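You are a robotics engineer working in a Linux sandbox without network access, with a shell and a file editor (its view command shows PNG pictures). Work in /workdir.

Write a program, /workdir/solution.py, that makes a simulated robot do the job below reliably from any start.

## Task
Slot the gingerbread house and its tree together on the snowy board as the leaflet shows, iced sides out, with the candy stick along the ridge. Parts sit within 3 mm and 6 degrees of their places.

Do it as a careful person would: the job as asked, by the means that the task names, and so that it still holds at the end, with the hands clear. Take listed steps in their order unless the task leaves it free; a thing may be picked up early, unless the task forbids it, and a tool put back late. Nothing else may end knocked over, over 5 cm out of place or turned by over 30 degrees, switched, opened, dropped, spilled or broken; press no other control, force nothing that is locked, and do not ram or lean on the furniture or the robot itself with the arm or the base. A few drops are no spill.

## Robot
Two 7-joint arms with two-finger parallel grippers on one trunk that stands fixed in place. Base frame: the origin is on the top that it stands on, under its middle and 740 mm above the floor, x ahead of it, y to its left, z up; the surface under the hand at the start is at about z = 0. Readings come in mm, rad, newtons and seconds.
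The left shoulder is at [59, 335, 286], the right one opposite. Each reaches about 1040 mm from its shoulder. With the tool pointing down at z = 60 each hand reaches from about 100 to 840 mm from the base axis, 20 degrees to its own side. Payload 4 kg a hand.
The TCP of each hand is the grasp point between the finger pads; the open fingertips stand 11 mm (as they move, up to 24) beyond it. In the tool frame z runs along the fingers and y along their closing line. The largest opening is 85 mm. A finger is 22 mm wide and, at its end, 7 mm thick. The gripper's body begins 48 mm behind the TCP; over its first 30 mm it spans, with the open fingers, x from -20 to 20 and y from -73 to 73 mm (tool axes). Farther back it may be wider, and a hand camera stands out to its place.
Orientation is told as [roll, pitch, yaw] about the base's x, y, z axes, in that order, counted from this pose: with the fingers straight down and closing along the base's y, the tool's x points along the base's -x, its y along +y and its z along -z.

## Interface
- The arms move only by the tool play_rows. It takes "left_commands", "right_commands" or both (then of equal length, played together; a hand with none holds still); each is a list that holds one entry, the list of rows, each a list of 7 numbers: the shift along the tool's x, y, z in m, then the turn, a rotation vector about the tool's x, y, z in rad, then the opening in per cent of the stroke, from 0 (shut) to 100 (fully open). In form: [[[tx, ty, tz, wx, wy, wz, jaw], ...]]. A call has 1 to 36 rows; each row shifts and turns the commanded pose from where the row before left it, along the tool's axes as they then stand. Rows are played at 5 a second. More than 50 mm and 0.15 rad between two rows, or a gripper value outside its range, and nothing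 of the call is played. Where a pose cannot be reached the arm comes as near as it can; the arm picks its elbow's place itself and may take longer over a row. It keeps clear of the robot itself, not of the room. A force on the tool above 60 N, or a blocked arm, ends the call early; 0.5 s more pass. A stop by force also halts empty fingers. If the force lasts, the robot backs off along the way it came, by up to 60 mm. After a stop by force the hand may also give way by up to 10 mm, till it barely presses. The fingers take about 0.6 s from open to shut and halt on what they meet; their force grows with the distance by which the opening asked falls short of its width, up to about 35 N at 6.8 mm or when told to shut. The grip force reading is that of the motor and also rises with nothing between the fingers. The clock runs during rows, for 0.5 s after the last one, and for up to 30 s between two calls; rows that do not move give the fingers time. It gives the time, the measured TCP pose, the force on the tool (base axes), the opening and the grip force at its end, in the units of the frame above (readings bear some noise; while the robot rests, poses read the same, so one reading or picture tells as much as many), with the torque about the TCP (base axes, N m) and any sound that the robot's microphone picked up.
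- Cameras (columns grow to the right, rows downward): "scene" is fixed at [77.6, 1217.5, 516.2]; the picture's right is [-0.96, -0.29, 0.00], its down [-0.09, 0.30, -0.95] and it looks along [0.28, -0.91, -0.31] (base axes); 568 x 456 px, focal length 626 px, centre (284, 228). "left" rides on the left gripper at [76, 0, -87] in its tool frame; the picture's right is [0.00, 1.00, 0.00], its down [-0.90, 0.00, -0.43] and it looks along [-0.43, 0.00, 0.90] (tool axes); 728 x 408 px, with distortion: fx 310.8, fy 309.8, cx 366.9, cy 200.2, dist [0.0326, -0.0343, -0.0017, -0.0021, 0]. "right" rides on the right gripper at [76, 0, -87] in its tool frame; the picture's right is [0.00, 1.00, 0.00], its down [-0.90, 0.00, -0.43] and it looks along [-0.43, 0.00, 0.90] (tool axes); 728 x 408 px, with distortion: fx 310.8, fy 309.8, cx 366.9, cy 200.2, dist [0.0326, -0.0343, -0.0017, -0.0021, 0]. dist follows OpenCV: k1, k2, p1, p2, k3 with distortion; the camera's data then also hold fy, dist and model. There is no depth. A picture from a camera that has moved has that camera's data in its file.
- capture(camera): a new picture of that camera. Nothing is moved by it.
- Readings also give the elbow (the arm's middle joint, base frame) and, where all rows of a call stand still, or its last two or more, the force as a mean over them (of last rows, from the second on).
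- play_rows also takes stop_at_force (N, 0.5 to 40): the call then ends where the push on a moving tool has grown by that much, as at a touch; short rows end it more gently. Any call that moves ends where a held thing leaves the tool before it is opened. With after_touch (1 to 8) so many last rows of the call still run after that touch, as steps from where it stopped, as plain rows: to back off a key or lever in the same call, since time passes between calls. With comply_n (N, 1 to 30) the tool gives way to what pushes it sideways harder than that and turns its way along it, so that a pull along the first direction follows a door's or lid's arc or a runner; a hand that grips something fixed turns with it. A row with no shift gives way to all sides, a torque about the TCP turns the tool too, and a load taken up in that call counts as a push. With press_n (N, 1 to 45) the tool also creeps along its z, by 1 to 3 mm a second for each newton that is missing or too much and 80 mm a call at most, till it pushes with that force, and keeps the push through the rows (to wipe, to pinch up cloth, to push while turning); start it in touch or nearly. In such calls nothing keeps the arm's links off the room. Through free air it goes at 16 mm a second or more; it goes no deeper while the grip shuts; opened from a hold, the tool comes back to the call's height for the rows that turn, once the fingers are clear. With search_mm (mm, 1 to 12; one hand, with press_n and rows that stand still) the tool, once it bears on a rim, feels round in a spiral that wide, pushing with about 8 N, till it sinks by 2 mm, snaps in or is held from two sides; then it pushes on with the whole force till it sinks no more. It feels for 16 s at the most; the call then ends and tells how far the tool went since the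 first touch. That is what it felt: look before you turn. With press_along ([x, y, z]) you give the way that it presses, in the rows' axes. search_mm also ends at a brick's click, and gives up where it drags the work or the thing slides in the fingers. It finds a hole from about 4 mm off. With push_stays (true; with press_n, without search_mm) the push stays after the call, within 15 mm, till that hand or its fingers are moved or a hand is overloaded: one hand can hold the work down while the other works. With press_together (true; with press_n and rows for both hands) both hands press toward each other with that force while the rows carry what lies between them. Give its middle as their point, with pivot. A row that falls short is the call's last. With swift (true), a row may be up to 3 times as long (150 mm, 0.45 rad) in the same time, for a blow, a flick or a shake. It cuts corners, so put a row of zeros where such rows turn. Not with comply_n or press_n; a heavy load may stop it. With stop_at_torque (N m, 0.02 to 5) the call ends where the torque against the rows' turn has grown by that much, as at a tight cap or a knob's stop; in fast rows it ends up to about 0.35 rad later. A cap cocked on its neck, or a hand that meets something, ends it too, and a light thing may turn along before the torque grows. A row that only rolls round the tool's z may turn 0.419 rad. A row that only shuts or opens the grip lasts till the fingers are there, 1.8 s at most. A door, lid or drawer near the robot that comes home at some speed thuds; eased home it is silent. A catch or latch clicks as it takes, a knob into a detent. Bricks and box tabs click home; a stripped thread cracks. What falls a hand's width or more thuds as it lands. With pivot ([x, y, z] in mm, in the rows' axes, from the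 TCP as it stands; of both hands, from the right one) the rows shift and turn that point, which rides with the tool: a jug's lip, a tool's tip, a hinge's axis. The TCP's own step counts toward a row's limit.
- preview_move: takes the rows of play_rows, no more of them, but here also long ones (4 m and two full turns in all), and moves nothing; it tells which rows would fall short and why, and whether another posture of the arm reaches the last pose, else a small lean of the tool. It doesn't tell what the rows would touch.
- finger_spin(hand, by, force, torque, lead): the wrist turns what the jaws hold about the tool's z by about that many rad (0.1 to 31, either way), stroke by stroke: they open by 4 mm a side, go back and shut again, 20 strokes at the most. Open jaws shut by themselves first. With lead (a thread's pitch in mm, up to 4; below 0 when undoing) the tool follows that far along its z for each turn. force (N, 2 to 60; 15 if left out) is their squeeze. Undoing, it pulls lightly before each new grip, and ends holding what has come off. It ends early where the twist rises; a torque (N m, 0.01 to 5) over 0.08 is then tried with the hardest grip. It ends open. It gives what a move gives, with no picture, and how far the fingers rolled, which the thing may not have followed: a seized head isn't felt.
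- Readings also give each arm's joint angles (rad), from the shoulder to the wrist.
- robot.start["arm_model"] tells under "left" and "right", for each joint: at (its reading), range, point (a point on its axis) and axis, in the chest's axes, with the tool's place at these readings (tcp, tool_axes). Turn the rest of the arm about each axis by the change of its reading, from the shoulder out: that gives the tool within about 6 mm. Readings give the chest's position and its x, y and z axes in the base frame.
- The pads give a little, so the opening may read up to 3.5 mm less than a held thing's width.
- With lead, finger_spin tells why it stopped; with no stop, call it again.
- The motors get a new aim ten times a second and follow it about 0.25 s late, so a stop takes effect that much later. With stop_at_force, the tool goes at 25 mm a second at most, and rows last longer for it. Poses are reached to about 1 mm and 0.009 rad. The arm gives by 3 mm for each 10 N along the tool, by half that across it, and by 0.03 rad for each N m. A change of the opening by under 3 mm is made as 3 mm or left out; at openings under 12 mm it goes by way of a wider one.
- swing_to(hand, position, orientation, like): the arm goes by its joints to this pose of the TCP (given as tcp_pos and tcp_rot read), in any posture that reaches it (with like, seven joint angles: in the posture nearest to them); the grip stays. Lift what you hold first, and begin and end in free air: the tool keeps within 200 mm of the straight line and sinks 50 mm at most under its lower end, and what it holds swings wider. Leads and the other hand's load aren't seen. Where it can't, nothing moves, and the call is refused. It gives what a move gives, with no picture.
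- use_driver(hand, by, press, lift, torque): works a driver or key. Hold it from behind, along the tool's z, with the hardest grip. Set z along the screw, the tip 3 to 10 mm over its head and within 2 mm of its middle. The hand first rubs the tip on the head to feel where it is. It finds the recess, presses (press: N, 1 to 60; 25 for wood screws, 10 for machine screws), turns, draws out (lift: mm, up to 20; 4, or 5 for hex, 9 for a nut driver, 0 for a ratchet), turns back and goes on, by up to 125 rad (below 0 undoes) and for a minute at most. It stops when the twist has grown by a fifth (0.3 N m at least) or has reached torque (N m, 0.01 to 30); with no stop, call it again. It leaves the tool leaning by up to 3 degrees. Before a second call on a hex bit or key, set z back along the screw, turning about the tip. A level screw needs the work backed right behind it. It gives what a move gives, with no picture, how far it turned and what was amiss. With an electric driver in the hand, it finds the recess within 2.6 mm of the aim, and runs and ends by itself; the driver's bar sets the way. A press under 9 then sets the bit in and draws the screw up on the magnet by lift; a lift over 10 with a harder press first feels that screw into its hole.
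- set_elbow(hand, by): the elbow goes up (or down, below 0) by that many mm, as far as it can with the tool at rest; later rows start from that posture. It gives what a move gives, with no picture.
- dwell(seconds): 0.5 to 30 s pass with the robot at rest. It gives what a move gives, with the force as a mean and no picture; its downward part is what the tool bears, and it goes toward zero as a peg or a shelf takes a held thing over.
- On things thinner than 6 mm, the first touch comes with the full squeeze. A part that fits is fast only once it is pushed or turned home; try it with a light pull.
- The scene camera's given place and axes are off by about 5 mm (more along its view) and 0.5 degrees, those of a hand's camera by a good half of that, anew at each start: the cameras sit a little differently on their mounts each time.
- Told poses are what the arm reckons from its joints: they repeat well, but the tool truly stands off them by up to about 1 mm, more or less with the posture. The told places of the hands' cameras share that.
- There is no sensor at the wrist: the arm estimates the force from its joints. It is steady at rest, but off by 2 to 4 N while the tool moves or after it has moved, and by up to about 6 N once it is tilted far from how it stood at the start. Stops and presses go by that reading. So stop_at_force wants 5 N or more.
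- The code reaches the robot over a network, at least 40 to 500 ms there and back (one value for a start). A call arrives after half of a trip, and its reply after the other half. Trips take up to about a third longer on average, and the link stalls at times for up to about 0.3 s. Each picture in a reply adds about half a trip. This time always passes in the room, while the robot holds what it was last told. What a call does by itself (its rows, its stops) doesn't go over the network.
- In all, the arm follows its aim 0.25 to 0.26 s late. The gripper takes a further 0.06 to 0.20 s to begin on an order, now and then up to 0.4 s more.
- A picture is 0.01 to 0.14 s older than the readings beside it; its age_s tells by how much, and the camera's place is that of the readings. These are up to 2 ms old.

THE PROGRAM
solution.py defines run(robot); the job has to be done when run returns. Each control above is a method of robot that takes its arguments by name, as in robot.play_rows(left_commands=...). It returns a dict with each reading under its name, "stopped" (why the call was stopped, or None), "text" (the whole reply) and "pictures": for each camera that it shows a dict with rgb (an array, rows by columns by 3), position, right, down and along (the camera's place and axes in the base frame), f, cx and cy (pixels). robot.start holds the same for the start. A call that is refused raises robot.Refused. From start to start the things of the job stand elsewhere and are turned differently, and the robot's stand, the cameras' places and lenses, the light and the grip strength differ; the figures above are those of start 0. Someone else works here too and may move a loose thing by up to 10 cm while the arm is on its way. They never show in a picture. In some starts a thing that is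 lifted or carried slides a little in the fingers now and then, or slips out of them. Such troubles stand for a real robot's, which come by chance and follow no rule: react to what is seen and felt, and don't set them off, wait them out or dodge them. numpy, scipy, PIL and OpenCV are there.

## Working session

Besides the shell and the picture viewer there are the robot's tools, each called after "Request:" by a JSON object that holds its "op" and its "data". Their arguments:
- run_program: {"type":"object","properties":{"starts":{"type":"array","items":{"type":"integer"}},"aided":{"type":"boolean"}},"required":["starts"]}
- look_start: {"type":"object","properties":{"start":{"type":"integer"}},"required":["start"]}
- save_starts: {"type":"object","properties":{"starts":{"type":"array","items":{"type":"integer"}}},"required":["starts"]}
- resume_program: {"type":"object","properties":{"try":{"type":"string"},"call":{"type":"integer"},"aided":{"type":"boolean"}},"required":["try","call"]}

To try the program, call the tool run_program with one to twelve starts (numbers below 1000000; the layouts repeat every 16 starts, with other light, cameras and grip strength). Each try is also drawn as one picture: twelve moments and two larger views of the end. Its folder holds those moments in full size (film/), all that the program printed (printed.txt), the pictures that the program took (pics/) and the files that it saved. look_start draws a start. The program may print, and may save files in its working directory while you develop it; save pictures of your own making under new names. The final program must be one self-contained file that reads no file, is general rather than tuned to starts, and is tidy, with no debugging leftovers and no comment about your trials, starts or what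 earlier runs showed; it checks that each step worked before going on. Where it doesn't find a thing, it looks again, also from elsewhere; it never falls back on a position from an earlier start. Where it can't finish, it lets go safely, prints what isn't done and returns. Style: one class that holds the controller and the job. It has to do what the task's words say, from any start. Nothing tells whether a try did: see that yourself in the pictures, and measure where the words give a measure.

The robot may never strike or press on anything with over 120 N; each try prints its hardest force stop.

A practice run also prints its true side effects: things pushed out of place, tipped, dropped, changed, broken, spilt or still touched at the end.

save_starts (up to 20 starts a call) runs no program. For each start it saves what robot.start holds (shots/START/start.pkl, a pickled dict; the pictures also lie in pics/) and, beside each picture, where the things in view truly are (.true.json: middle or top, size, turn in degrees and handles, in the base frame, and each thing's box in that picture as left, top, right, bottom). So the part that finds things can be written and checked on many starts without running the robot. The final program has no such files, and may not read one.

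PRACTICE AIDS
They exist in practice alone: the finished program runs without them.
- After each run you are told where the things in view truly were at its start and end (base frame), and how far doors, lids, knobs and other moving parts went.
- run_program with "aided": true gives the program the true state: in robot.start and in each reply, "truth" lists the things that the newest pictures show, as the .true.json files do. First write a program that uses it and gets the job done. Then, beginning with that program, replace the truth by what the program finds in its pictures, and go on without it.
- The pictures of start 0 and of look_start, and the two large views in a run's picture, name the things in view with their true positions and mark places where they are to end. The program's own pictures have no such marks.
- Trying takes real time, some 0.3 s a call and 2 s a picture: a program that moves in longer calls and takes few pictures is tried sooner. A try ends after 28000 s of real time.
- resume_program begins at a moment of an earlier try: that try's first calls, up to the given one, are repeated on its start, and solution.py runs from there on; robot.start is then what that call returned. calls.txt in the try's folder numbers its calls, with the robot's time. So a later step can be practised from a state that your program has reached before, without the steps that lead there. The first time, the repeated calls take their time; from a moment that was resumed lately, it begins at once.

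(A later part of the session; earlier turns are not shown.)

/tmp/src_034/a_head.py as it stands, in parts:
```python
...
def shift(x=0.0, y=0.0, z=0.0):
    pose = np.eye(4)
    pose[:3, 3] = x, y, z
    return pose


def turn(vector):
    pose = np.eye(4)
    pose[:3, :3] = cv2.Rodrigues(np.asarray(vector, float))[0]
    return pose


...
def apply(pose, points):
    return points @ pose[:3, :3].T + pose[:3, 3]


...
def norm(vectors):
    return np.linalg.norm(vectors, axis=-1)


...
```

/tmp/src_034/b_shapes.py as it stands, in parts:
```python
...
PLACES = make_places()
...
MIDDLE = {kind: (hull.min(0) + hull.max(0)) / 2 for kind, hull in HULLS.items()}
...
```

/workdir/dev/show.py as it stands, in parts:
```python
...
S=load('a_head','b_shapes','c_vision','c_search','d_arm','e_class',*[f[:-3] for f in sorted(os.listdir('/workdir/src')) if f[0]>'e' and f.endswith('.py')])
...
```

Request:
{"op": "run_program", "data": {"starts": [46,47,48,49,50,51,52,53,54,55]}}

```text
start 46: the program ran to its end; ended at 425 s after 257 calls; force stops 0; side effects: none; picture: runs/034_start46/film.png
truly, at the start (base frame, mm): snowy cake board middle [423.0, -31.0, 11.0], turned 130.0 degrees; gingerbread side wall middle [666.0, -135.0, 38.0], turned 135.0 degrees; gingerbread gable middle [556.0, -245.0, 62.0], turned 135.0 degrees; gingerbread roof middle [731.0, -257.0, 18.0], turned 135.0 degrees; short biscuit tree middle [613.0, -188.0, 40.0], turned 135.0 degrees; gingerbread side wall middle [336.0, 209.0, 38.0], turned 135.0 degrees; gingerbread gable middle [226.0, 99.0, 62.0], turned 135.0 degrees; gingerbread roof middle [214.0, 274.0, 18.0], turned 135.0 degrees; tall biscuit tree middle [283.0, 156.0, 51.0], turned 135.0 degrees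; candy stick middle [127.0, 191.0, 25.0], turned -136.0 degrees; gingerbread leaflet middle [257.0, -180.0, 133.0], turned 134.0 degrees; first gingerbread board middle [652.0, -234.0, 10.0], turned 135.0 degrees; second gingerbread board middle [237.0, 194.0, 12.0], turned 135.0 degrees
truly, at the end (base frame, mm): snowy cake board middle [423.0, -31.0, 11.0], turned 130.0 degrees; gingerbread side wall middle [417.0, -23.0, 44.0], turned -140.0 degrees; gingerbread gable middle [477.0, -31.0, 68.0], turned 130.0 degrees; gingerbread roof middle [474.0, -90.0, 99.0], turned 130.0 degrees; short biscuit tree middle [397.0, 63.0, 46.0], turned -140.0 degrees; gingerbread side wall middle [476.0, -92.0, 44.0], turned 40.0 degrees; gingerbread gable middle [416.0, -84.0, 68.0], turned -50.0 degrees; gingerbread roof middle [419.0, -24.0, 99.0], turned 130.0 degrees; tall biscuit tree middle [397.0, 63.0, 57.0], turned 130.0 degrees; candy stick middle [447.0, -57.0, 127.0], turned -50.0 degrees
The house and its tree are built.

start 47: the program ran to its end; ended at 435 s after 245 calls; force stops 0; side effects: none; picture: runs/034_start47/film.png
truly, at the start (base frame, mm): snowy cake board middle [448.0, -28.0, 11.0], turned 137.0 degrees; gingerbread side wall middle [663.0, -135.0, 38.0], turned 136.0 degrees; gingerbread gable middle [556.0, -247.0, 62.0], turned 136.0 degrees; gingerbread roof middle [731.0, -255.0, 18.0], turned 136.0 degrees; short biscuit tree middle [611.0, -190.0, 40.0], turned 136.0 degrees; gingerbread side wall middle [345.0, 206.0, 38.0], turned 132.0 degrees; gingerbread gable middle [230.0, 102.0, 62.0], turned 132.0 degrees; gingerbread roof middle [196.0, 279.0, 18.0], turned -12.0 degrees; tall biscuit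 tree middle [290.0, 156.0, 51.0], turned 132.0 degrees; candy stick middle [136.0, 199.0, 25.0], turned -138.0 degrees; gingerbread leaflet middle [277.0, -204.0, 133.0], turned 136.0 degrees; second gingerbread board middle [246.0, 197.0, 12.0], turned 132.0 degrees; first gingerbread board middle [651.0, -234.0, 10.0], turned 136.0 degrees
truly, at the end (base frame, mm): snowy cake board middle [448.0, -28.0, 11.0], turned 137.0 degrees; gingerbread side wall middle [441.0, -21.0, 44.0], turned -134.0 degrees; gingerbread gable middle [501.0, -24.0, 68.0], turned 136.0 degrees; gingerbread roof middle [505.0, -82.0, 99.0], turned 136.0 degrees; short biscuit tree middle [411.0, 61.0, 46.0], turned -133.0 degrees; gingerbread side wall middle [506.0, -83.0, 44.0], turned 46.0 degrees; gingerbread gable middle [446.0, -81.0, 68.0], turned -44.0 degrees; gingerbread roof middle [442.0, -23.0, 99.0], turned -44.0 degrees; tall biscuit tree middle [411.0, 61.0, 57.0], turned 136.0 degrees; candy stick middle [474.0, -52.0, 127.0], turned 136.0 degrees
The house and its tree are built.

start 48: the program ran to its end; ended at 412 s after 255 calls; force stops 0; side effects: none; picture: runs/034_start48/film.png
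truly, at the start (base frame, mm): snowy cake board middle [460.0, 23.0, 11.0], turned 39.0 degrees; gingerbread side wall middle [677.0, -136.0, 38.0], turned 132.0 degrees; gingerbread gable middle [561.0, -239.0, 62.0], turned 132.0 degrees; gingerbread roof middle [735.0, -261.0, 18.0], turned 132.0 degrees; short biscuit tree middle [621.0, -186.0, 40.0], turned 132.0 degrees; gingerbread side wall middle [336.0, 209.0, 38.0], turned 135.0 degrees; gingerbread gable middle [226.0, 99.0, 62.0], turned 135.0 degrees; gingerbread roof middle [214.0, 274.0, 18.0], turned 135.0 degrees; tall biscuit tree middle [283.0, 156.0, 51.0], turned 135.0 degrees; candy stick middle [127.0, 191.0, 25.0], turned -136.0 degrees; gingerbread leaflet middle [277.0, -211.0, 133.0], turned 140.0 degrees; second gingerbread board middle [237.0, 194.0, 12.0], turned 135.0 degrees; first gingerbread board middle [657.0, -234.0, 10.0], turned 132.0 degrees
truly, at the end (base frame, mm): snowy cake board middle [460.0, 23.0, 11.0], turned 39.0 degrees; gingerbread side wall middle [398.0, -27.0, 44.0], turned -51.0 degrees; gingerbread gable middle [458.0, -29.0, 68.0], turned 39.0 degrees; gingerbread roof middle [399.0, -25.0, 99.0], turned -141.0 degrees; short biscuit tree middle [553.0, 47.0, 46.0], turned 129.0 degrees; gingerbread side wall middle [468.0, 30.0, 44.0], turned 129.0 degrees; gingerbread gable middle [408.0, 33.0, 68.0], turned -141.0 degrees; gingerbread roof middle [467.0, 29.0, 99.0], turned 39.0 degrees; tall biscuit tree middle [554.0, 47.0, 57.0], turned -141.0 degrees; candy stick middle [433.0, 1.0, 127.0], turned -141.0 degrees; gingerbread leaflet middle [277.0, -211.0, 133.0], turned 140.0 degrees
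The house and its tree are built.

start 49: the program ran to its end; ended at 378 s after 259 calls; force stops 0; side effects: none; picture: runs/034_start49/film.png
truly, at the start (base frame, mm): snowy cake board middle [455.0, -9.0, 11.0], turned 27.0 degrees; gingerbread side wall middle [665.0, -127.0, 38.0], turned 136.0 degrees; gingerbread gable middle [558.0, -239.0, 62.0], turned 136.0 degrees; gingerbread roof middle [733.0, -247.0, 18.0], turned 136.0 degrees; short biscuit tree middle [613.0, -181.0, 40.0], turned 136.0 degrees; gingerbread side wall middle [336.0, 209.0, 38.0], turned 135.0 degrees; gingerbread gable middle [226.0, 99.0, 62.0], turned 135.0 degrees; gingerbread roof middle [214.0, 274.0, 18.0], turned 135.0 degrees; tall biscuit tree middle [283.0, 156.0, 51.0], turned 135.0 degrees; candy stick middle [127.0, 191.0, 25.0], turned -136.0 degrees; gingerbread leaflet middle [221.0, -191.0, 133.0], turned 138.0 degrees; second gingerbread board middle [237.0, 194.0, 12.0], turned 135.0 degrees; first gingerbread board middle [653.0, -226.0, 10.0], turned 136.0 degrees
truly, at the end (base frame, mm): snowy cake board middle [455.0, -9.0, 11.0], turned 27.0 degrees; gingerbread side wall middle [464.0, -5.0, 44.0], turned 117.0 degrees; gingerbread gable middle [406.0, 10.0, 68.0], turned -153.0 degrees; gingerbread roof middle [462.0, -6.0, 99.0], turned -153.0 degrees; short biscuit tree middle [551.0, -5.0, 46.0], turned 117.0 degrees; gingerbread side wall middle [383.0, -45.0, 44.0], turned -63.0 degrees; gingerbread gable middle [441.0, -61.0, 68.0], turned 27.0 degrees; gingerbread roof middle [385.0, -45.0, 99.0], turned -153.0 degrees; tall biscuit tree middle [551.0, -5.0, 57.0], turned -154.0 degrees; candy stick middle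 [423.0, -25.0, 127.0], turned -153.0 degrees
The house and its tree are built.

start 50: the program ran to its end; ended at 437 s after 293 calls; force stops 0; side effects: none; picture: runs/034_start50/film.png
truly, at the start (base frame, mm): snowy cake board middle [504.0, -24.0, 11.0], turned 138.0 degrees; gingerbread side wall middle [703.0, -161.0, 38.0], turned 132.0 degrees; gingerbread gable middle [588.0, -266.0, 62.0], turned 132.0 degrees; gingerbread roof middle [762.0, -286.0, 18.0], turned 132.0 degrees; short biscuit tree middle [648.0, -212.0, 40.0], turned 132.0 degrees; gingerbread side wall middle [371.0, 173.0, 38.0], turned 135.0 degrees; gingerbread gable middle [262.0, 64.0, 62.0], turned 135.0 degrees; gingerbread roof middle [250.0, 238.0, 18.0], turned 135.0 degrees; tall biscuit tree middle [318.0, 120.0, 51.0], turned 135.0 degrees; candy stick middle [163.0, 156.0, 25.0], turned -136.0 degrees; gingerbread leaflet middle [273.0, -195.0, 133.0], turned 135.0 degrees; first gingerbread board middle [684.0, -260.0, 10.0], turned 132.0 degrees; second gingerbread board middle [272.0, 159.0, 12.0], turned 135.0 degrees
truly, at the end (base frame, mm): snowy cake board middle [504.0, -24.0, 11.0], turned 138.0 degrees; gingerbread side wall middle [563.0, -77.0, 44.0], turned 48.0 degrees; gingerbread gable middle [557.0, -18.0, 68.0], turned 138.0 degrees; gingerbread roof middle [562.0, -76.0, 99.0], turned 138.0 degrees; short biscuit tree middle [466.0, 65.0, 46.0], turned 48.0 degrees; gingerbread side wall middle [497.0, -17.0, 44.0], turned -132.0 degrees; gingerbread gable middle [503.0, -77.0, 68.0], turned -42.0 degrees; gingerbread roof middle [498.0, -18.0, 99.0], turned 138.0 degrees; tall biscuit tree middle [466.0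, 66.0, 57.0], turned 138.0 degrees; candy stick middle [530.0, -47.0, 127.0], turned 138.0 degrees
The house and its tree are built.

start 51: the program ran to its end; ended at 348 s after 255 calls; force stops 0; side effects: none; picture: runs/034_start51/film.png
truly, at the start (base frame, mm): snowy cake board middle [486.0, 28.0, 11.0], turned -62.0 degrees; gingerbread side wall middle [371.0, -173.0, 38.0], turned 45.0 degrees; gingerbread gable middle [262.0, -64.0, 62.0], turned 45.0 degrees; gingerbread roof middle [151.0, -153.0, 18.0], turned -131.0 degrees; short biscuit tree middle [318.0, -120.0, 40.0], turned 45.0 degrees; gingerbread side wall middle [704.0, 159.0, 38.0], turned 45.0 degrees; gingerbread gable middle [594.0, 269.0, 62.0], turned 45.0 degrees; gingerbread roof middle [778.0, 308.0, 18.0], turned 73.0 degrees; tall biscuit tree middle [651.0, 212.0, 51.0], turned 45.0 degrees; candy stick middle [686.0, 368.0, 25.0], turned 135.0 degrees; gingerbread leaflet middle [275.0, 235.0, 133.0], turned 37.0 degrees; first gingerbread board middle [272.0, -159.0, 10.0], turned 45.0 degrees; second gingerbread board middle [689.0, 258.0, 12.0], turned 45.0 degrees
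truly, at the end (base frame, mm): snowy cake board middle [486.0, 28.0, 11.0], turned -62.0 degrees; gingerbread side wall middle [490.0, 19.0, 44.0], turned 27.0 degrees; gingerbread gable middle [505.0, 78.0, 68.0], turned 117.0 degrees; gingerbread roof middle [450.0, 98.0, 99.0], turned -63.0 degrees; short biscuit tree middle [492.0, -68.0, 46.0], turned 27.0 degrees; gingerbread side wall middle [449.0, 99.0, 44.0], turned -153.0 degrees; gingerbread gable middle [434.0, 41.0, 68.0], turned -63.0 degrees; gingerbread roof middle [489.0, 21.0, 99.0], turned 117.0 degrees; tall biscuit tree middle [492.0, -69.0, 57.0], turned 117.0 degrees; candy stick middle [470.0, 59.0, 127.0], turned 117.0 degrees; gingerbread leaflet middle [275.0, 235.0, 133.0], turned 37.0 degrees
The house and its tree are built.

start 52: the program ran to its end; ended at 374 s after 257 calls; force stops 0; side effects: none; picture: runs/034_start52/film.png
truly, at the start (base frame, mm): snowy cake board middle [482.0, 9.0, 11.0], turned 36.0 degrees; gingerbread side wall middle [663.0, -144.0, 38.0], turned 131.0 degrees; gingerbread gable middle [545.0, -245.0, 62.0], turned 131.0 degrees; gingerbread roof middle [719.0, -270.0, 18.0], turned 131.0 degrees; short biscuit tree middle [606.0, -193.0, 40.0], turned 131.0 degrees; gingerbread side wall middle [361.0, 206.0, 38.0], turned 134.0 degrees; gingerbread gable middle [248.0, 99.0, 62.0], turned 134.0 degrees; gingerbread roof middle [208.0, 259.0, 18.0], turned -39.0 degrees; tall biscuit tree middle [306.0, 154.0, 51.0], turned 134.0 degrees; candy stick middle [152.0, 194.0, 25.0], turned -137.0 degrees; gingerbread leaflet middle [280.0, -233.0, 133.0], turned 136.0 degrees; second gingerbread board middle [261.0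, 194.0, 12.0], turned 134.0 degrees; first gingerbread board middle [641.0, -242.0, 10.0], turned 131.0 degrees
truly, at the end (base frame, mm): snowy cake board middle [482.0, 9.0, 11.0], turned 36.0 degrees; gingerbread side wall middle [418.0, -38.0, 44.0], turned -54.0 degrees; gingerbread gable middle [478.0, -43.0, 68.0], turned 36.0 degrees; gingerbread roof middle [489.0, 14.0, 99.0], turned -144.0 degrees; short biscuit tree middle [577.0, 29.0, 46.0], turned 126.0 degrees; gingerbread side wall middle [490.0, 15.0, 44.0], turned 126.0 degrees; gingerbread gable middle [430.0, 21.0, 68.0], turned -144.0 degrees; gingerbread roof middle [419.0, -36.0, 99.0], turned 36.0 degrees; tall biscuit tree middle [577.0, 30.0, 57.0], turned 36.0 degrees; candy stick middle [454.0, -11.0, 127.0], turned -144.0 degrees; gingerbread leaflet middle [280.0, -233.0, 133.0], turned 136.0 degrees
The house and its tree are built.

start 53: the program ran to its end; ended at 468 s after 270 calls; force stops 0; side effects: none; picture: runs/034_start53/film.png
truly, at the start (base frame, mm): snowy cake board middle [464.0, -13.0, 11.0], turned -9.0 degrees; gingerbread side wall middle [485.0, -260.0, 38.0], turned 90.0 degrees; gingerbread gable middle [330.0, -260.0, 62.0], turned 90.0 degrees; gingerbread roof middle [495.0, -404.0, 18.0], turned 164.0 degrees; short biscuit tree middle [410.0, -260.0, 40.0], turned 90.0 degrees; gingerbread side wall middle [485.0, 210.0, 38.0], turned 90.0 degrees; gingerbread gable middle [330.0, 210.0, 62.0], turned 90.0 degrees; gingerbread roof middle [445.0, 342.0, 18.0], turned 90.0 degrees; tall biscuit tree middle [410.0, 210.0, 51.0], turned 90.0 degrees; candy stick middle [325.0, 345.0, 25.0], turned 179.0 degrees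; first gingerbread board middle [405.0, -320.0, 10.0], turned 90.0 degrees; second gingerbread board middle [405.0, 270.0, 12.0], turned 90.0 degrees; gingerbread leaflet middle [170.0, -9.0, 133.0], turned 90.0 degrees
truly, at the end (base frame, mm): snowy cake board middle [464.0, -13.0, 11.0], turned -9.0 degrees; gingerbread side wall middle [474.0, -15.0, 44.0], turned 80.0 degrees; gingerbread gable middle [423.0, -47.0, 68.0], turned -9.0 degrees; gingerbread roof middle [387.0, 0.0, 99.0], turned 170.0 degrees; short biscuit tree middle [545.0, -66.0, 46.0], turned 81.0 degrees; gingerbread side wall middle [385.0, 0.0, 44.0], turned -100.0 degrees; gingerbread gable middle [436.0, 32.0, 68.0], turned 171.0 degrees; gingerbread roof middle [472.0, -15.0, 99.0], turned 170.0 degrees; tall biscuit tree middle [545.0, -66.0, 57.0], turned 171.0 degrees; candy stick middle [429.0, -8.0, 127.0], turned -10.0 degrees; first gingerbread board middle [405.0, -320.0, 10.0], turned 90.0 degrees
The house and its tree are built.

start 54: the program ran to its end; ended at 511 s after 322 calls; force stops 0; side effects: none; picture: runs/034_start54/film.png
truly, at the start (base frame, mm): snowy cake board middle [473.0, 9.0, 11.0], turned 131.0 degrees; gingerbread side wall middle [668.0, -129.0, 38.0], turned 135.0 degrees; gingerbread gable middle [559.0, -239.0, 62.0], turned 135.0 degrees; gingerbread roof middle [778.0, -214.0, 18.0], turned -48.0 degrees; short biscuit tree middle [616.0, -182.0, 40.0], turned 135.0 degrees; gingerbread side wall middle [336.0, 209.0, 38.0], turned 135.0 degrees; gingerbread gable middle [226.0, 99.0, 62.0], turned 135.0 degrees; gingerbread roof middle [201.0, 276.0, 18.0], turned -121.0 degrees; tall biscuit tree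 middle [283.0, 156.0, 51.0], turned 135.0 degrees; candy stick middle [127.0, 191.0, 25.0], turned -135.0 degrees; gingerbread leaflet middle [262.0, -223.0, 133.0], turned 137.0 degrees; first gingerbread board middle [655.0, -228.0, 10.0], turned 135.0 degrees; second gingerbread board middle [237.0, 194.0, 12.0], turned 135.0 degrees
truly, at the end (base frame, mm): snowy cake board middle [474.0, 10.0, 11.0], turned 131.0 degrees; gingerbread side wall middle [468.0, 17.0, 44.0], turned -140.0 degrees; gingerbread gable middle [527.0, 9.0, 68.0], turned 130.0 degrees; gingerbread roof middle [524.0, -50.0, 99.0], turned -50.0 degrees; short biscuit tree middle [447.0, 103.0, 46.0], turned -139.0 degrees; gingerbread side wall middle [526.0, -51.0, 44.0], turned 40.0 degrees; gingerbread gable middle [466.0, -42.0, 68.0], turned -50.0 degrees; gingerbread roof middle [469.0, 16.0, 99.0], turned -50.0 degrees; tall biscuit tree middle [446.0, 103.0, 57.0], turned 130.0 degrees; candy stick middle [497.0, -16.0, 127.0], turned -50.0 degrees; gingerbread leaflet middle [262.0, -223.0, 133.0], turned 137.0 degrees
The house and its tree are built.

start 55: the program ran to its end; ended at 382 s after 269 calls; force stops 0; side effects: none; picture: runs/034_start55/film.png
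truly, at the start (base frame, mm): snowy cake board middle [511.0, -18.0, 11.0], turned 127.0 degrees; gingerbread side wall middle [704.0, -159.0, 38.0], turned 135.0 degrees; gingerbread gable middle [594.0, -269.0, 62.0], turned 135.0 degrees; gingerbread roof middle [769.0, -281.0, 18.0], turned 135.0 degrees; short biscuit tree middle [651.0, -212.0, 40.0], turned 135.0 degrees; gingerbread side wall middle [371.0, 173.0, 38.0], turned 135.0 degrees; gingerbread gable middle [262.0, 64.0, 62.0], turned 135.0 degrees; gingerbread roof middle [235.0, 263.0, 18.0], turned -142.0 degrees; tall biscuit tree middle [318.0, 120.0, 51.0], turned 135.0 degrees; candy stick middle [163.0, 156.0, 25.0], turned -135.0 degrees; gingerbread leaflet middle [284.0, -241.0, 133.0], turned 135.0 degrees; second gingerbread board middle [272.0, 159.0, 12.0], turned 135.0 degrees; first gingerbread board middle [689.0, -258.0, 10.0], turned 135.0 degrees
truly, at the end (base frame, mm): snowy cake board middle [511.0, -18.0, 11.0], turned 127.0 degrees; gingerbread side wall middle [505.0, -10.0, 44.0], turned -143.0 degrees; gingerbread gable middle [564.0, -22.0, 68.0], turned 127.0 degrees; gingerbread roof middle [558.0, -81.0, 99.0], turned 127.0 degrees; short biscuit tree middle [491.0, 77.0, 46.0], turned -143.0 degrees; gingerbread side wall middle [559.0, -82.0, 44.0], turned 37.0 degrees; gingerbread gable middle [500.0, -70.0, 68.0], turned -53.0 degrees; gingerbread roof middle [507.0, -11.0, 99.0], turned 127.0 degrees; tall biscuit tree middle [491.0, 77.0, 57.0], turned 127.0 degrees; candy stick middle [532.0, -46.0, 127.0], turned -53.0 degrees; gingerbread leaflet middle [284.0, -241.0, 133.0], turned 135.0 degrees
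The house and its tree are built.
```

```bash
cd /workdir && cat > dev/ends.py <<'E'
# offsets from the true end places: one line per start: "start board(x y turn) then kind x y z turn ..."
import sys; sys.path.insert(0,'/workdir/dev')
from show import *
K=dict(w='wall',g='gable',r='roof',s='short tree',t='tall tree',c='candy')
for line in sys.stdin:
    if not line.strip(): continue
    head,*rest=line.split(';'); n,x,y,a=map(float,head.split()); B=S.shift(x,y)@S.turn(S.Z*a*S.DEG); out=[]; used=set(); worst=0; wa=0
    for r in rest:
        k,*v=r.split(); k=K[k]; v=np.array(v,float)
        ds=[S.norm(S.apply(B@P,S.MIDDLE[k])-v[:3]) for P in S.PLACES[k]]; i=int(np.argmin(ds)); P=B@S.PLACES[k][i]; used.add((k,i))
        yaw=np.degrees(np.arctan2(P[1,0],P[0,0]))+90*(k=='candy'); per=360 if k in('wall','gable') else 180
        da=(v[3]-yaw+per/2)%per-per/2; out.append(f'{k[0]}{ds[i]:.1f}/{da:.0f}'); worst=max(worst,ds[i]); wa=max(wa,abs(da))
    print(int(n),len(used),'places; worst',round(worst,1),'mm',round(wa),'deg |',' '.join(out))
E
python3 dev/ends.py <<'E'
46 423 -31 130; w 417 -23 44 -140; g 477 -31 68 130; r 474 -90 99 130; s 397 63 46 -140; w 476 -92 44 40; g 416 -84 68 -50; r 419 -24 99 130; t 397 63 57 130; c 447 -57 127 -50
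47 448 -28 137; w 441 -21 44 -134; g 501 -24 68 136; r 505 -82 99 136; s 411 61 46 -133; w 506 -83 44 46; g 446 -81 68 -44; r 442 -23 99 -44; t 411 61 57 136; c 474 -52 127 136
48 460 23 39; w 398 -27 44 -51; g 458 -29 68 39; r 399 -25 99 -141; s 553 47 46 129; w 468 30 44 129; g 408 33 68 -141; r 467 29 99 39; t 554 47 57 -141; c 433 1 127 -141
49 455 -9 27; w 464 -5 44 117; g 406 10 68 -153; r 462 -6 99 -153; s 551 -5 46 117; w 383 -45 44 -63; g 441 -61 68 27; r 385 -45 99 -153; t 551 -5 57 -154; c 423 -25 127 -153
50 504 -24 138; w 563 -77 44 48; g 557 -18 68 138; r 562 -76 99 138; s 466 65 46 48; w 497 -17 44 -132; g 503 -77 68 -42; r 498 -18 99 138; t 466 66 57 138; c 530 -47 127 138
51 486 28 -62; w 490 19 44 27; g 505 78 68 117; r 450 98 99 -63; s 492 -68 46 27; w 449 99 44 -153; g 434 41 68 -63; r 489 21 99 117; t 492 -69 57 117; c 470 59 127 117
52 482 9 36; w 418 -38 44 -54; g 478 -43 68 36; r 489 14 99 -144; s 577 29 46 126; w 490 15 44 126; g 430 21 68 -144; r 419 -36 99 36; t 577 30 57 36; c 454 -11 127 -144
53 464 -13 -9; w 474 -15 44 80; g 423 -47 68 -9; r 387 0 99 170; s 545 -66 46 81; w 385 0 44 -100; g 436 32 68 171; r 472 -15 99 170; t 545 -66 57 171; c 429 -8 127 -10
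54 474 10 131; w 468 17 44 -140; g 527 9 68 130; r 524 -50 99 -50; s 447 103 46 -139; w 526 -51 44 40; g 466 -42 68 -50; r 469 16 99 -50; t 446 103 57 130; c 497 -16 127 -50
55 511 -18 127; w 505 -10 44 -143; g 564 -22 68 127; r 558 -81 99 127; s 491 77 46 -143; w 559 -82 44 37; g 500 -70 68 -53; r 507 -11 99 127; t 491 77 57 127; c 532 -46 127 -53
E
ls runs/034_start54/film; for s in 50 53 54 55; do echo $s $(awk '{print $NF}' runs/034_start$s/calls.txt | sort | uniq -c | tr '\n' ' '); done; grep -v "play_rows$\|dwell$\|capture$" runs/034_start5[0345]/calls.txt | head
```

```text
46 9 places; worst 1.8 mm 0 deg | w0.5/0 g1.4/0 r1.6/0 s0.9/0 w1.6/0 g1.3/0 r1.8/0 t0.9/0 c1.7/0
47 9 places; worst 1.6 mm 1 deg | w0.4/-1 g1.4/-1 r1.6/-1 s0.3/0 w0.7/-1 g0.4/-1 r1.1/-1 t0.3/-1 c0.4/-1
48 9 places; worst 2.0 mm 0 deg | w0.4/0 g1.1/0 r1.5/0 s0.6/-0 w0.7/-0 g1.0/0 r2.0/0 t0.5/0 c0.2/0
49 9 places; worst 1.6 mm 1 deg | w0.5/0 g0.9/0 r1.1/0 s0.6/0 w0.8/0 g1.1/0 r1.6/0 t0.6/-1 c0.8/0
50 9 places; worst 1.5 mm 0 deg | w0.7/0 g0.5/0 r1.1/0 s0.7/0 w0.5/0 g0.4/0 r1.5/0 t1.5/0 c0.4/0
51 9 places; worst 1.9 mm 1 deg | w0.7/-1 g0.4/-1 r1.9/-1 s0.5/-1 w0.7/-1 g0.9/-1 r1.2/-1 t0.5/-1 c0.5/-1
52 9 places; worst 1.7 mm 0 deg | w0.7/0 g1.3/0 r1.5/0 s0.7/0 w0.2/0 g0.4/0 r1.1/0 t1.7/0 c0.7/0
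53 9 places; worst 1.4 mm 1 deg | w0.5/-1 g0.3/0 r1.4/-1 s0.4/0 w0.5/-1 g0.4/0 r1.4/-1 t0.4/0 c0.6/-1
54 9 places; worst 2.0 mm 1 deg | w0.8/-1 g0.9/-1 r2.0/-1 s0.6/0 w0.8/-1 g1.0/-1 r1.0/-1 t0.6/-1 c0.4/-1
55 9 places; worst 1.6 mm 0 deg | w0.0/0 g0.3/0 r1.6/0 s1.2/0 w0.2/0 g0.3/0 r1.5/-0 t1.2/-0 c0.1/0
00_0s.png
01_27s.png
02_50s.png
03_79s.png
04_103s.png
05_134s.png
06_175s.png
07_218s.png
08_271s.png
09_338s.png
10_418s.png
11_511s.png
50 81 capture 80 dwell 132 play_rows
53 74 capture 74 dwell 122 play_rows
54 87 capture 91 dwell 144 play_rows
55 74 capture 72 dwell 123 play_rows
```

View /workdir/runs/034_start54/film.png

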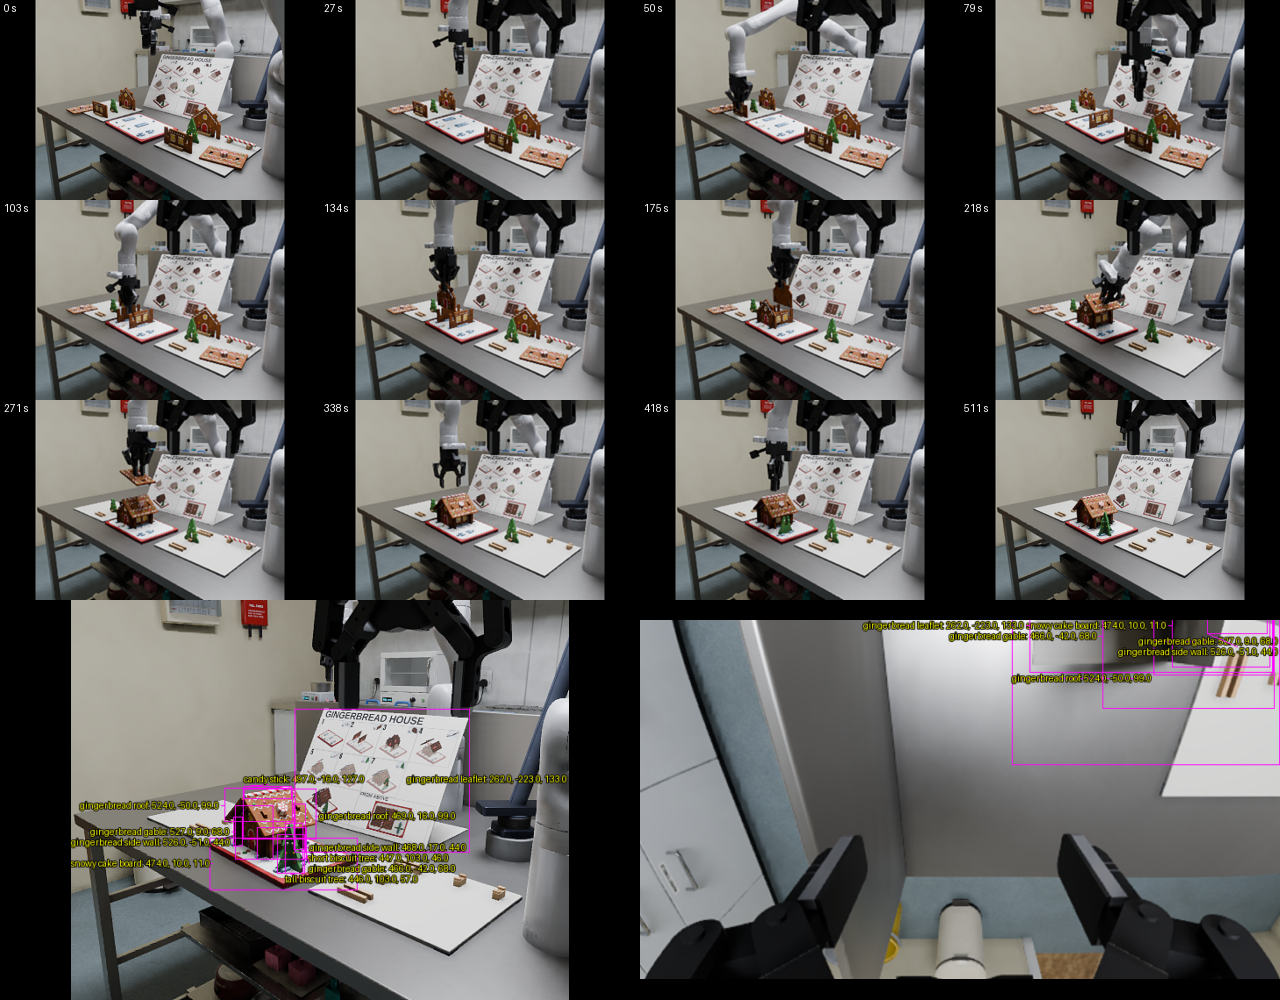

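```bash
cd /workdir && ls runs/034_start54/pics | head -4; python3 - <<'E'
import glob,cv2,numpy as np,os
def sheet(run,lo,hi,name):
    F=sorted(glob.glob(f'runs/{run}/pics/*.png'))[lo:hi]; ims=[]
    for f in F:
        im=cv2.resize(cv2.imread(f),(260,146),interpolation=cv2.INTER_AREA); cv2.putText(im,os.path.basename(f)[:-4],(3,14),0,.45,(0,255,255),1); ims.append(im)
    ims+=[ims[0]*0]*(-len(ims)%6); cv2.imwrite(name,np.vstack([np.hstack(ims[i:i+6]) for i in range(0,len(ims),6)])); print(len(glob.glob(f'runs/{run}/pics/*.png')))
sheet('034_start54',39,81,'/tmp/v1.png'); sheet('034_start50',30,72,'/tmp/v2.png')
E
```

```text
000_left.json
000_left.png
000_right.json
000_right.png
90
84
```

View /tmp/v1.png

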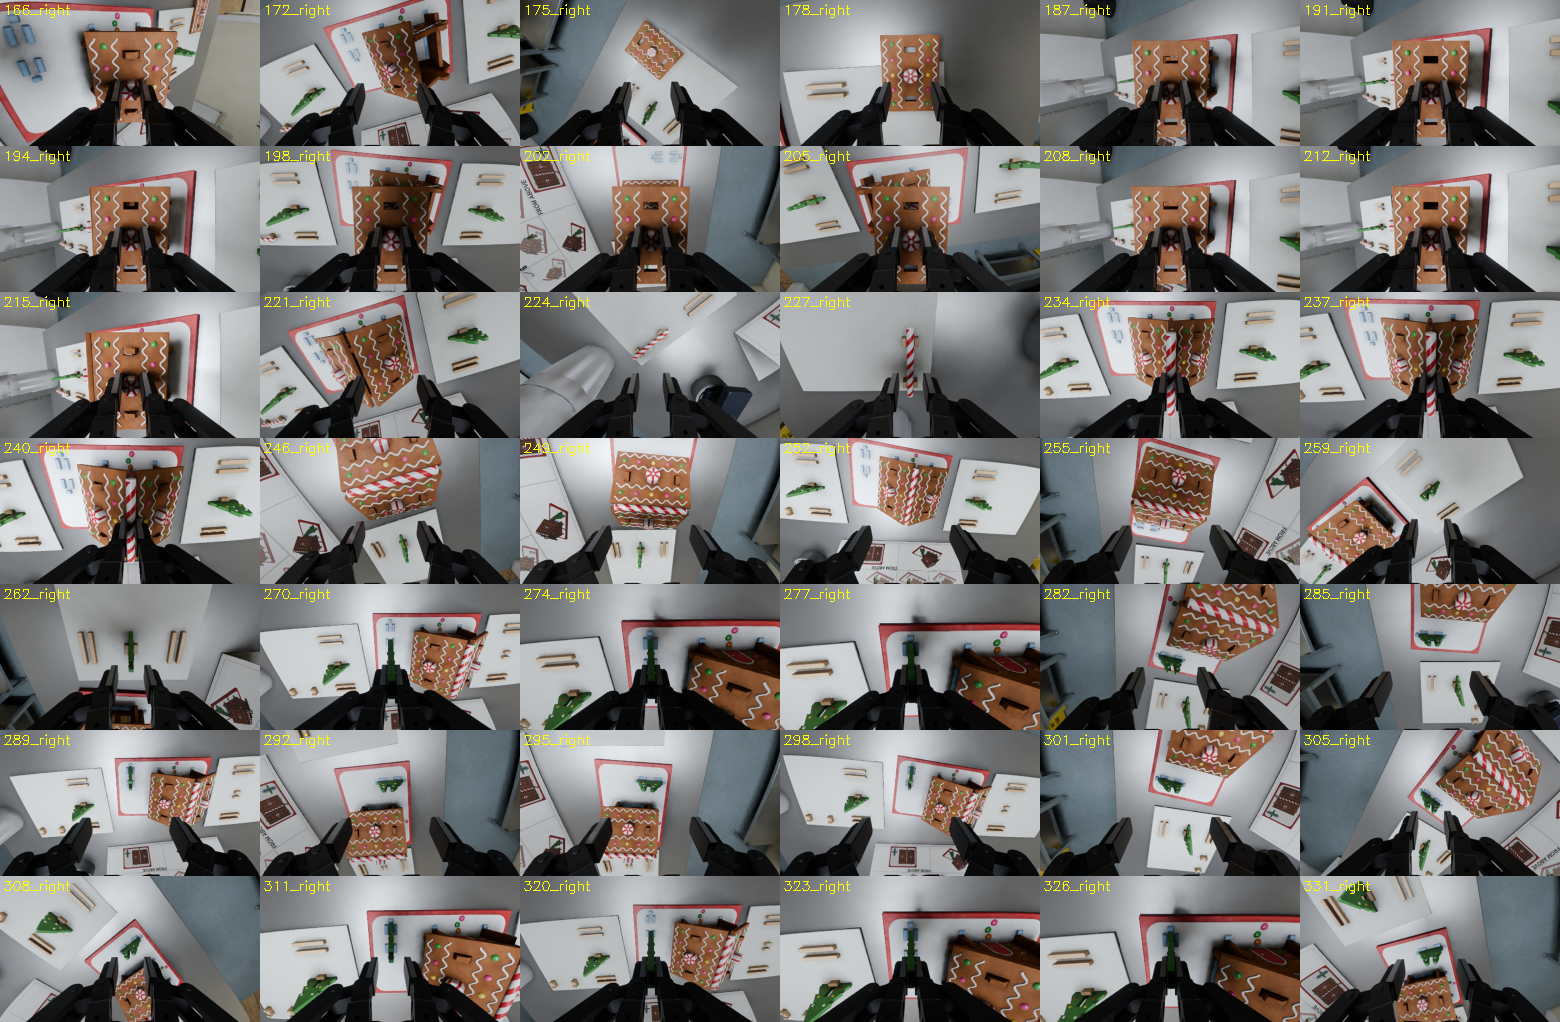

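View /tmp/v2.png

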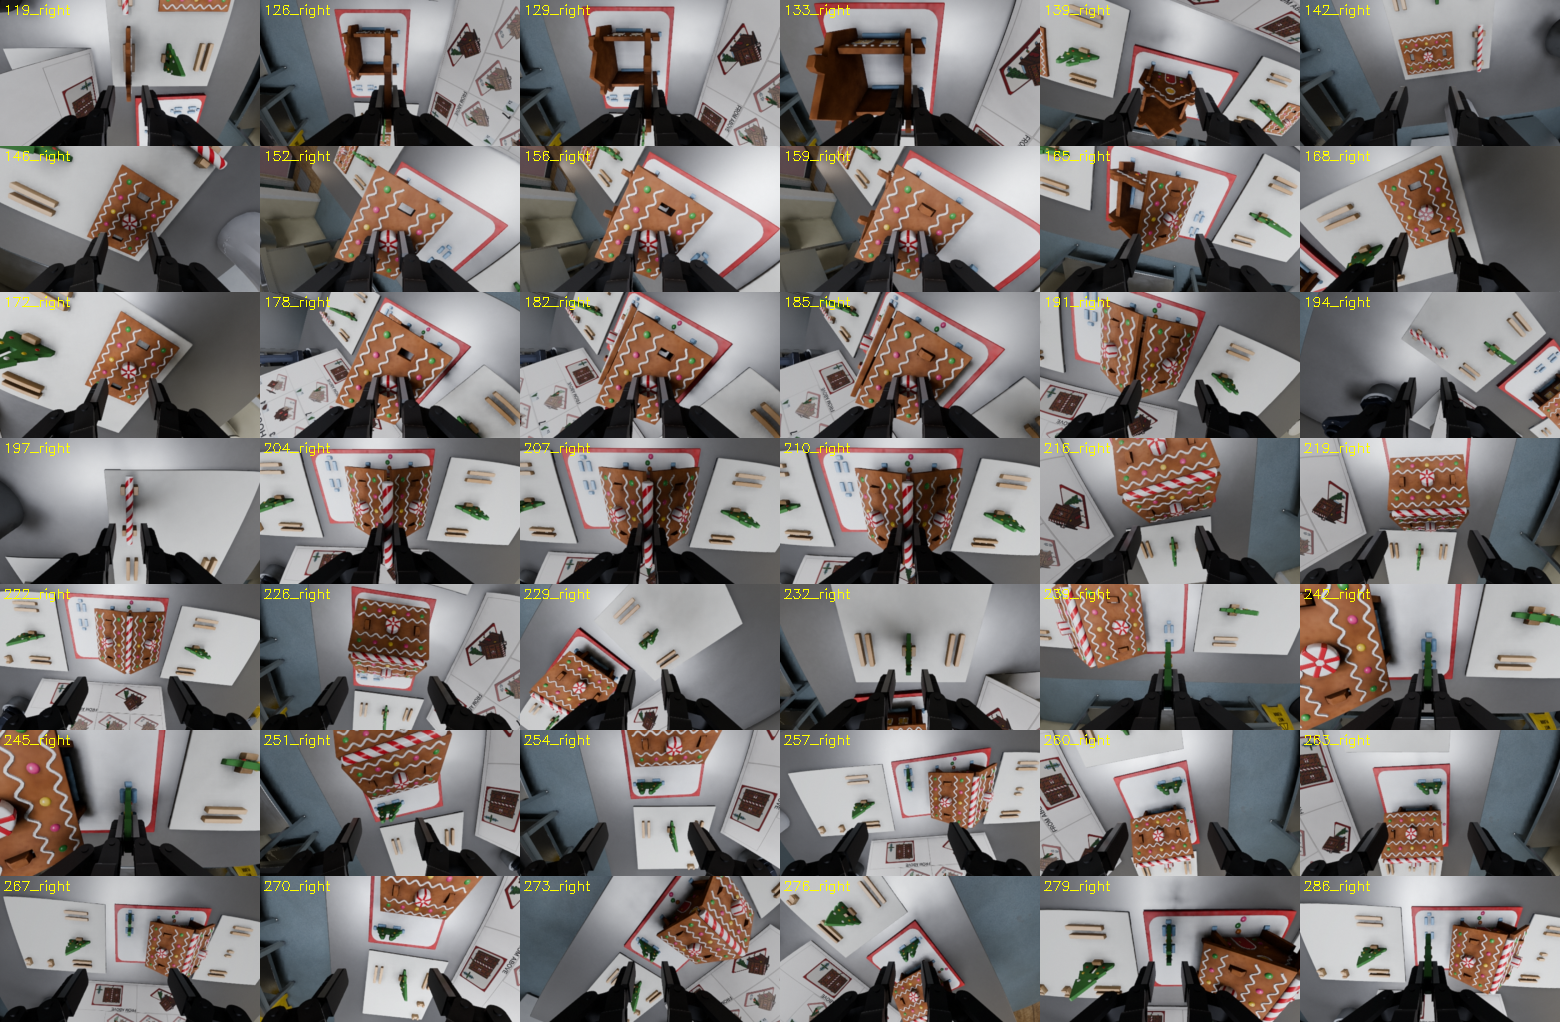

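```bash
cd /workdir && md5sum solution.py && wc solution.py && ls runs | tail -15 && cat dev/ends.py && for s in 50 53 55; do echo == $s; cat runs/034_start$s/printed.txt | tail -20; done
```

```text
67bbf3ccb0bff39876543b15455814da  solution.py
 1878 12134 96714 solution.py
033_start1
033_start15
033_start2
033_start3
033_start5
034_start46
034_start47
034_start48
034_start49
034_start50
034_start51
034_start52
034_start53
034_start54
034_start55
# offsets from the true end places: one line per start: "start board(x y turn) then kind x y z turn ..."
import sys; sys.path.insert(0,'/workdir/dev')
from show import *
K=dict(w='wall',g='gable',r='roof',s='short tree',t='tall tree',c='candy')
for line in sys.stdin:
    if not line.strip(): continue
    head,*rest=line.split(';'); n,x,y,a=map(float,head.split()); B=S.shift(x,y)@S.turn(S.Z*a*S.DEG); out=[]; used=set(); worst=0; wa=0
    for r in rest:
        k,*v=r.split(); k=K[k]; v=np.array(v,float)
        ds=[S.norm(S.apply(B@P,S.MIDDLE[k])-v[:3]) for P in S.PLACES[k]]; i=int(np.argmin(ds)); P=B@S.PLACES[k][i]; used.add((k,i))
        yaw=np.degrees(np.arctan2(P[1,0],P[0,0]))+90*(k=='candy'); per=360 if k in('wall','gable') else 180
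        da=(v[3]-yaw+per/2)%per-per/2; out.append(f'{k[0]}{ds[i]:.1f}/{da:.0f}'); worst=max(worst,ds[i]); wa=max(wa,abs(da))
    print(int(n),len(used),'places; worst',round(worst,1),'mm',round(wa),'deg |',' '.join(out))
== 50
The house and its tree are built.
== 53
The house and its tree are built.
== 55
The house and its tree are built.
```

```bash
cd /workdir && for s in 50 53 54 55; do echo == $s; wc -l runs/034_start$s/calls.txt; ls runs/034_start$s/pics/*.png | wc -l; ls runs/034_start$s/pics/*.png | tail -3; done; tail -5 runs/034_start50/calls.txt | cut -c1-200
cat > /tmp/sheet.py <<'E'
import sys,glob,cv2,numpy as np,os
d,a,b,out=sys.argv[1],int(sys.argv[2]),int(sys.argv[3]),sys.argv[4]
fs=[f for f in sorted(glob.glob(d+'/pics/*.png'))][a:b]
ims=[]
for f in fs:
    im=cv2.resize(cv2.imread(f),(260,146),interpolation=cv2.INTER_AREA); cv2.putText(im,os.path.basename(f)[:-4],(3,14),0,.5,(0,255,255),1); ims.append(im)
while len(ims)%7: ims.append(np.zeros_like(ims[0]))
cv2.imwrite(out,np.vstack([np.hstack(ims[i:i+7]) for i in range(0,len(ims),7)]))
E
python3 /tmp/sheet.py runs/034_start53 0 200 /tmp/v3.png; python3 /tmp/sheet.py runs/034_start55 0 200 /tmp/v4.png
```

```text
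== 50
293 runs/034_start50/calls.txt
84
runs/034_start50/pics/325_right.png
runs/034_start50/pics/328_right.png
runs/034_start50/pics/331_right.png
== 53
270 runs/034_start53/calls.txt
77
runs/034_start53/pics/304_left.png
runs/034_start53/pics/307_left.png
runs/034_start53/pics/310_left.png
== 54
322 runs/034_start54/calls.txt
90
runs/034_start54/pics/359_right.png
runs/034_start54/pics/362_right.png
runs/034_start54/pics/365_right.png
== 55
269 runs/034_start55/calls.txt
77
runs/034_start55/pics/300_right.png
runs/034_start55/pics/303_right.png
runs/034_start55/pics/306_right.png
289 427.1 s capture
290 430.3 s play_rows
291 431.5 s dwell
292 431.6 s capture
293 436.5 s play_rows
```

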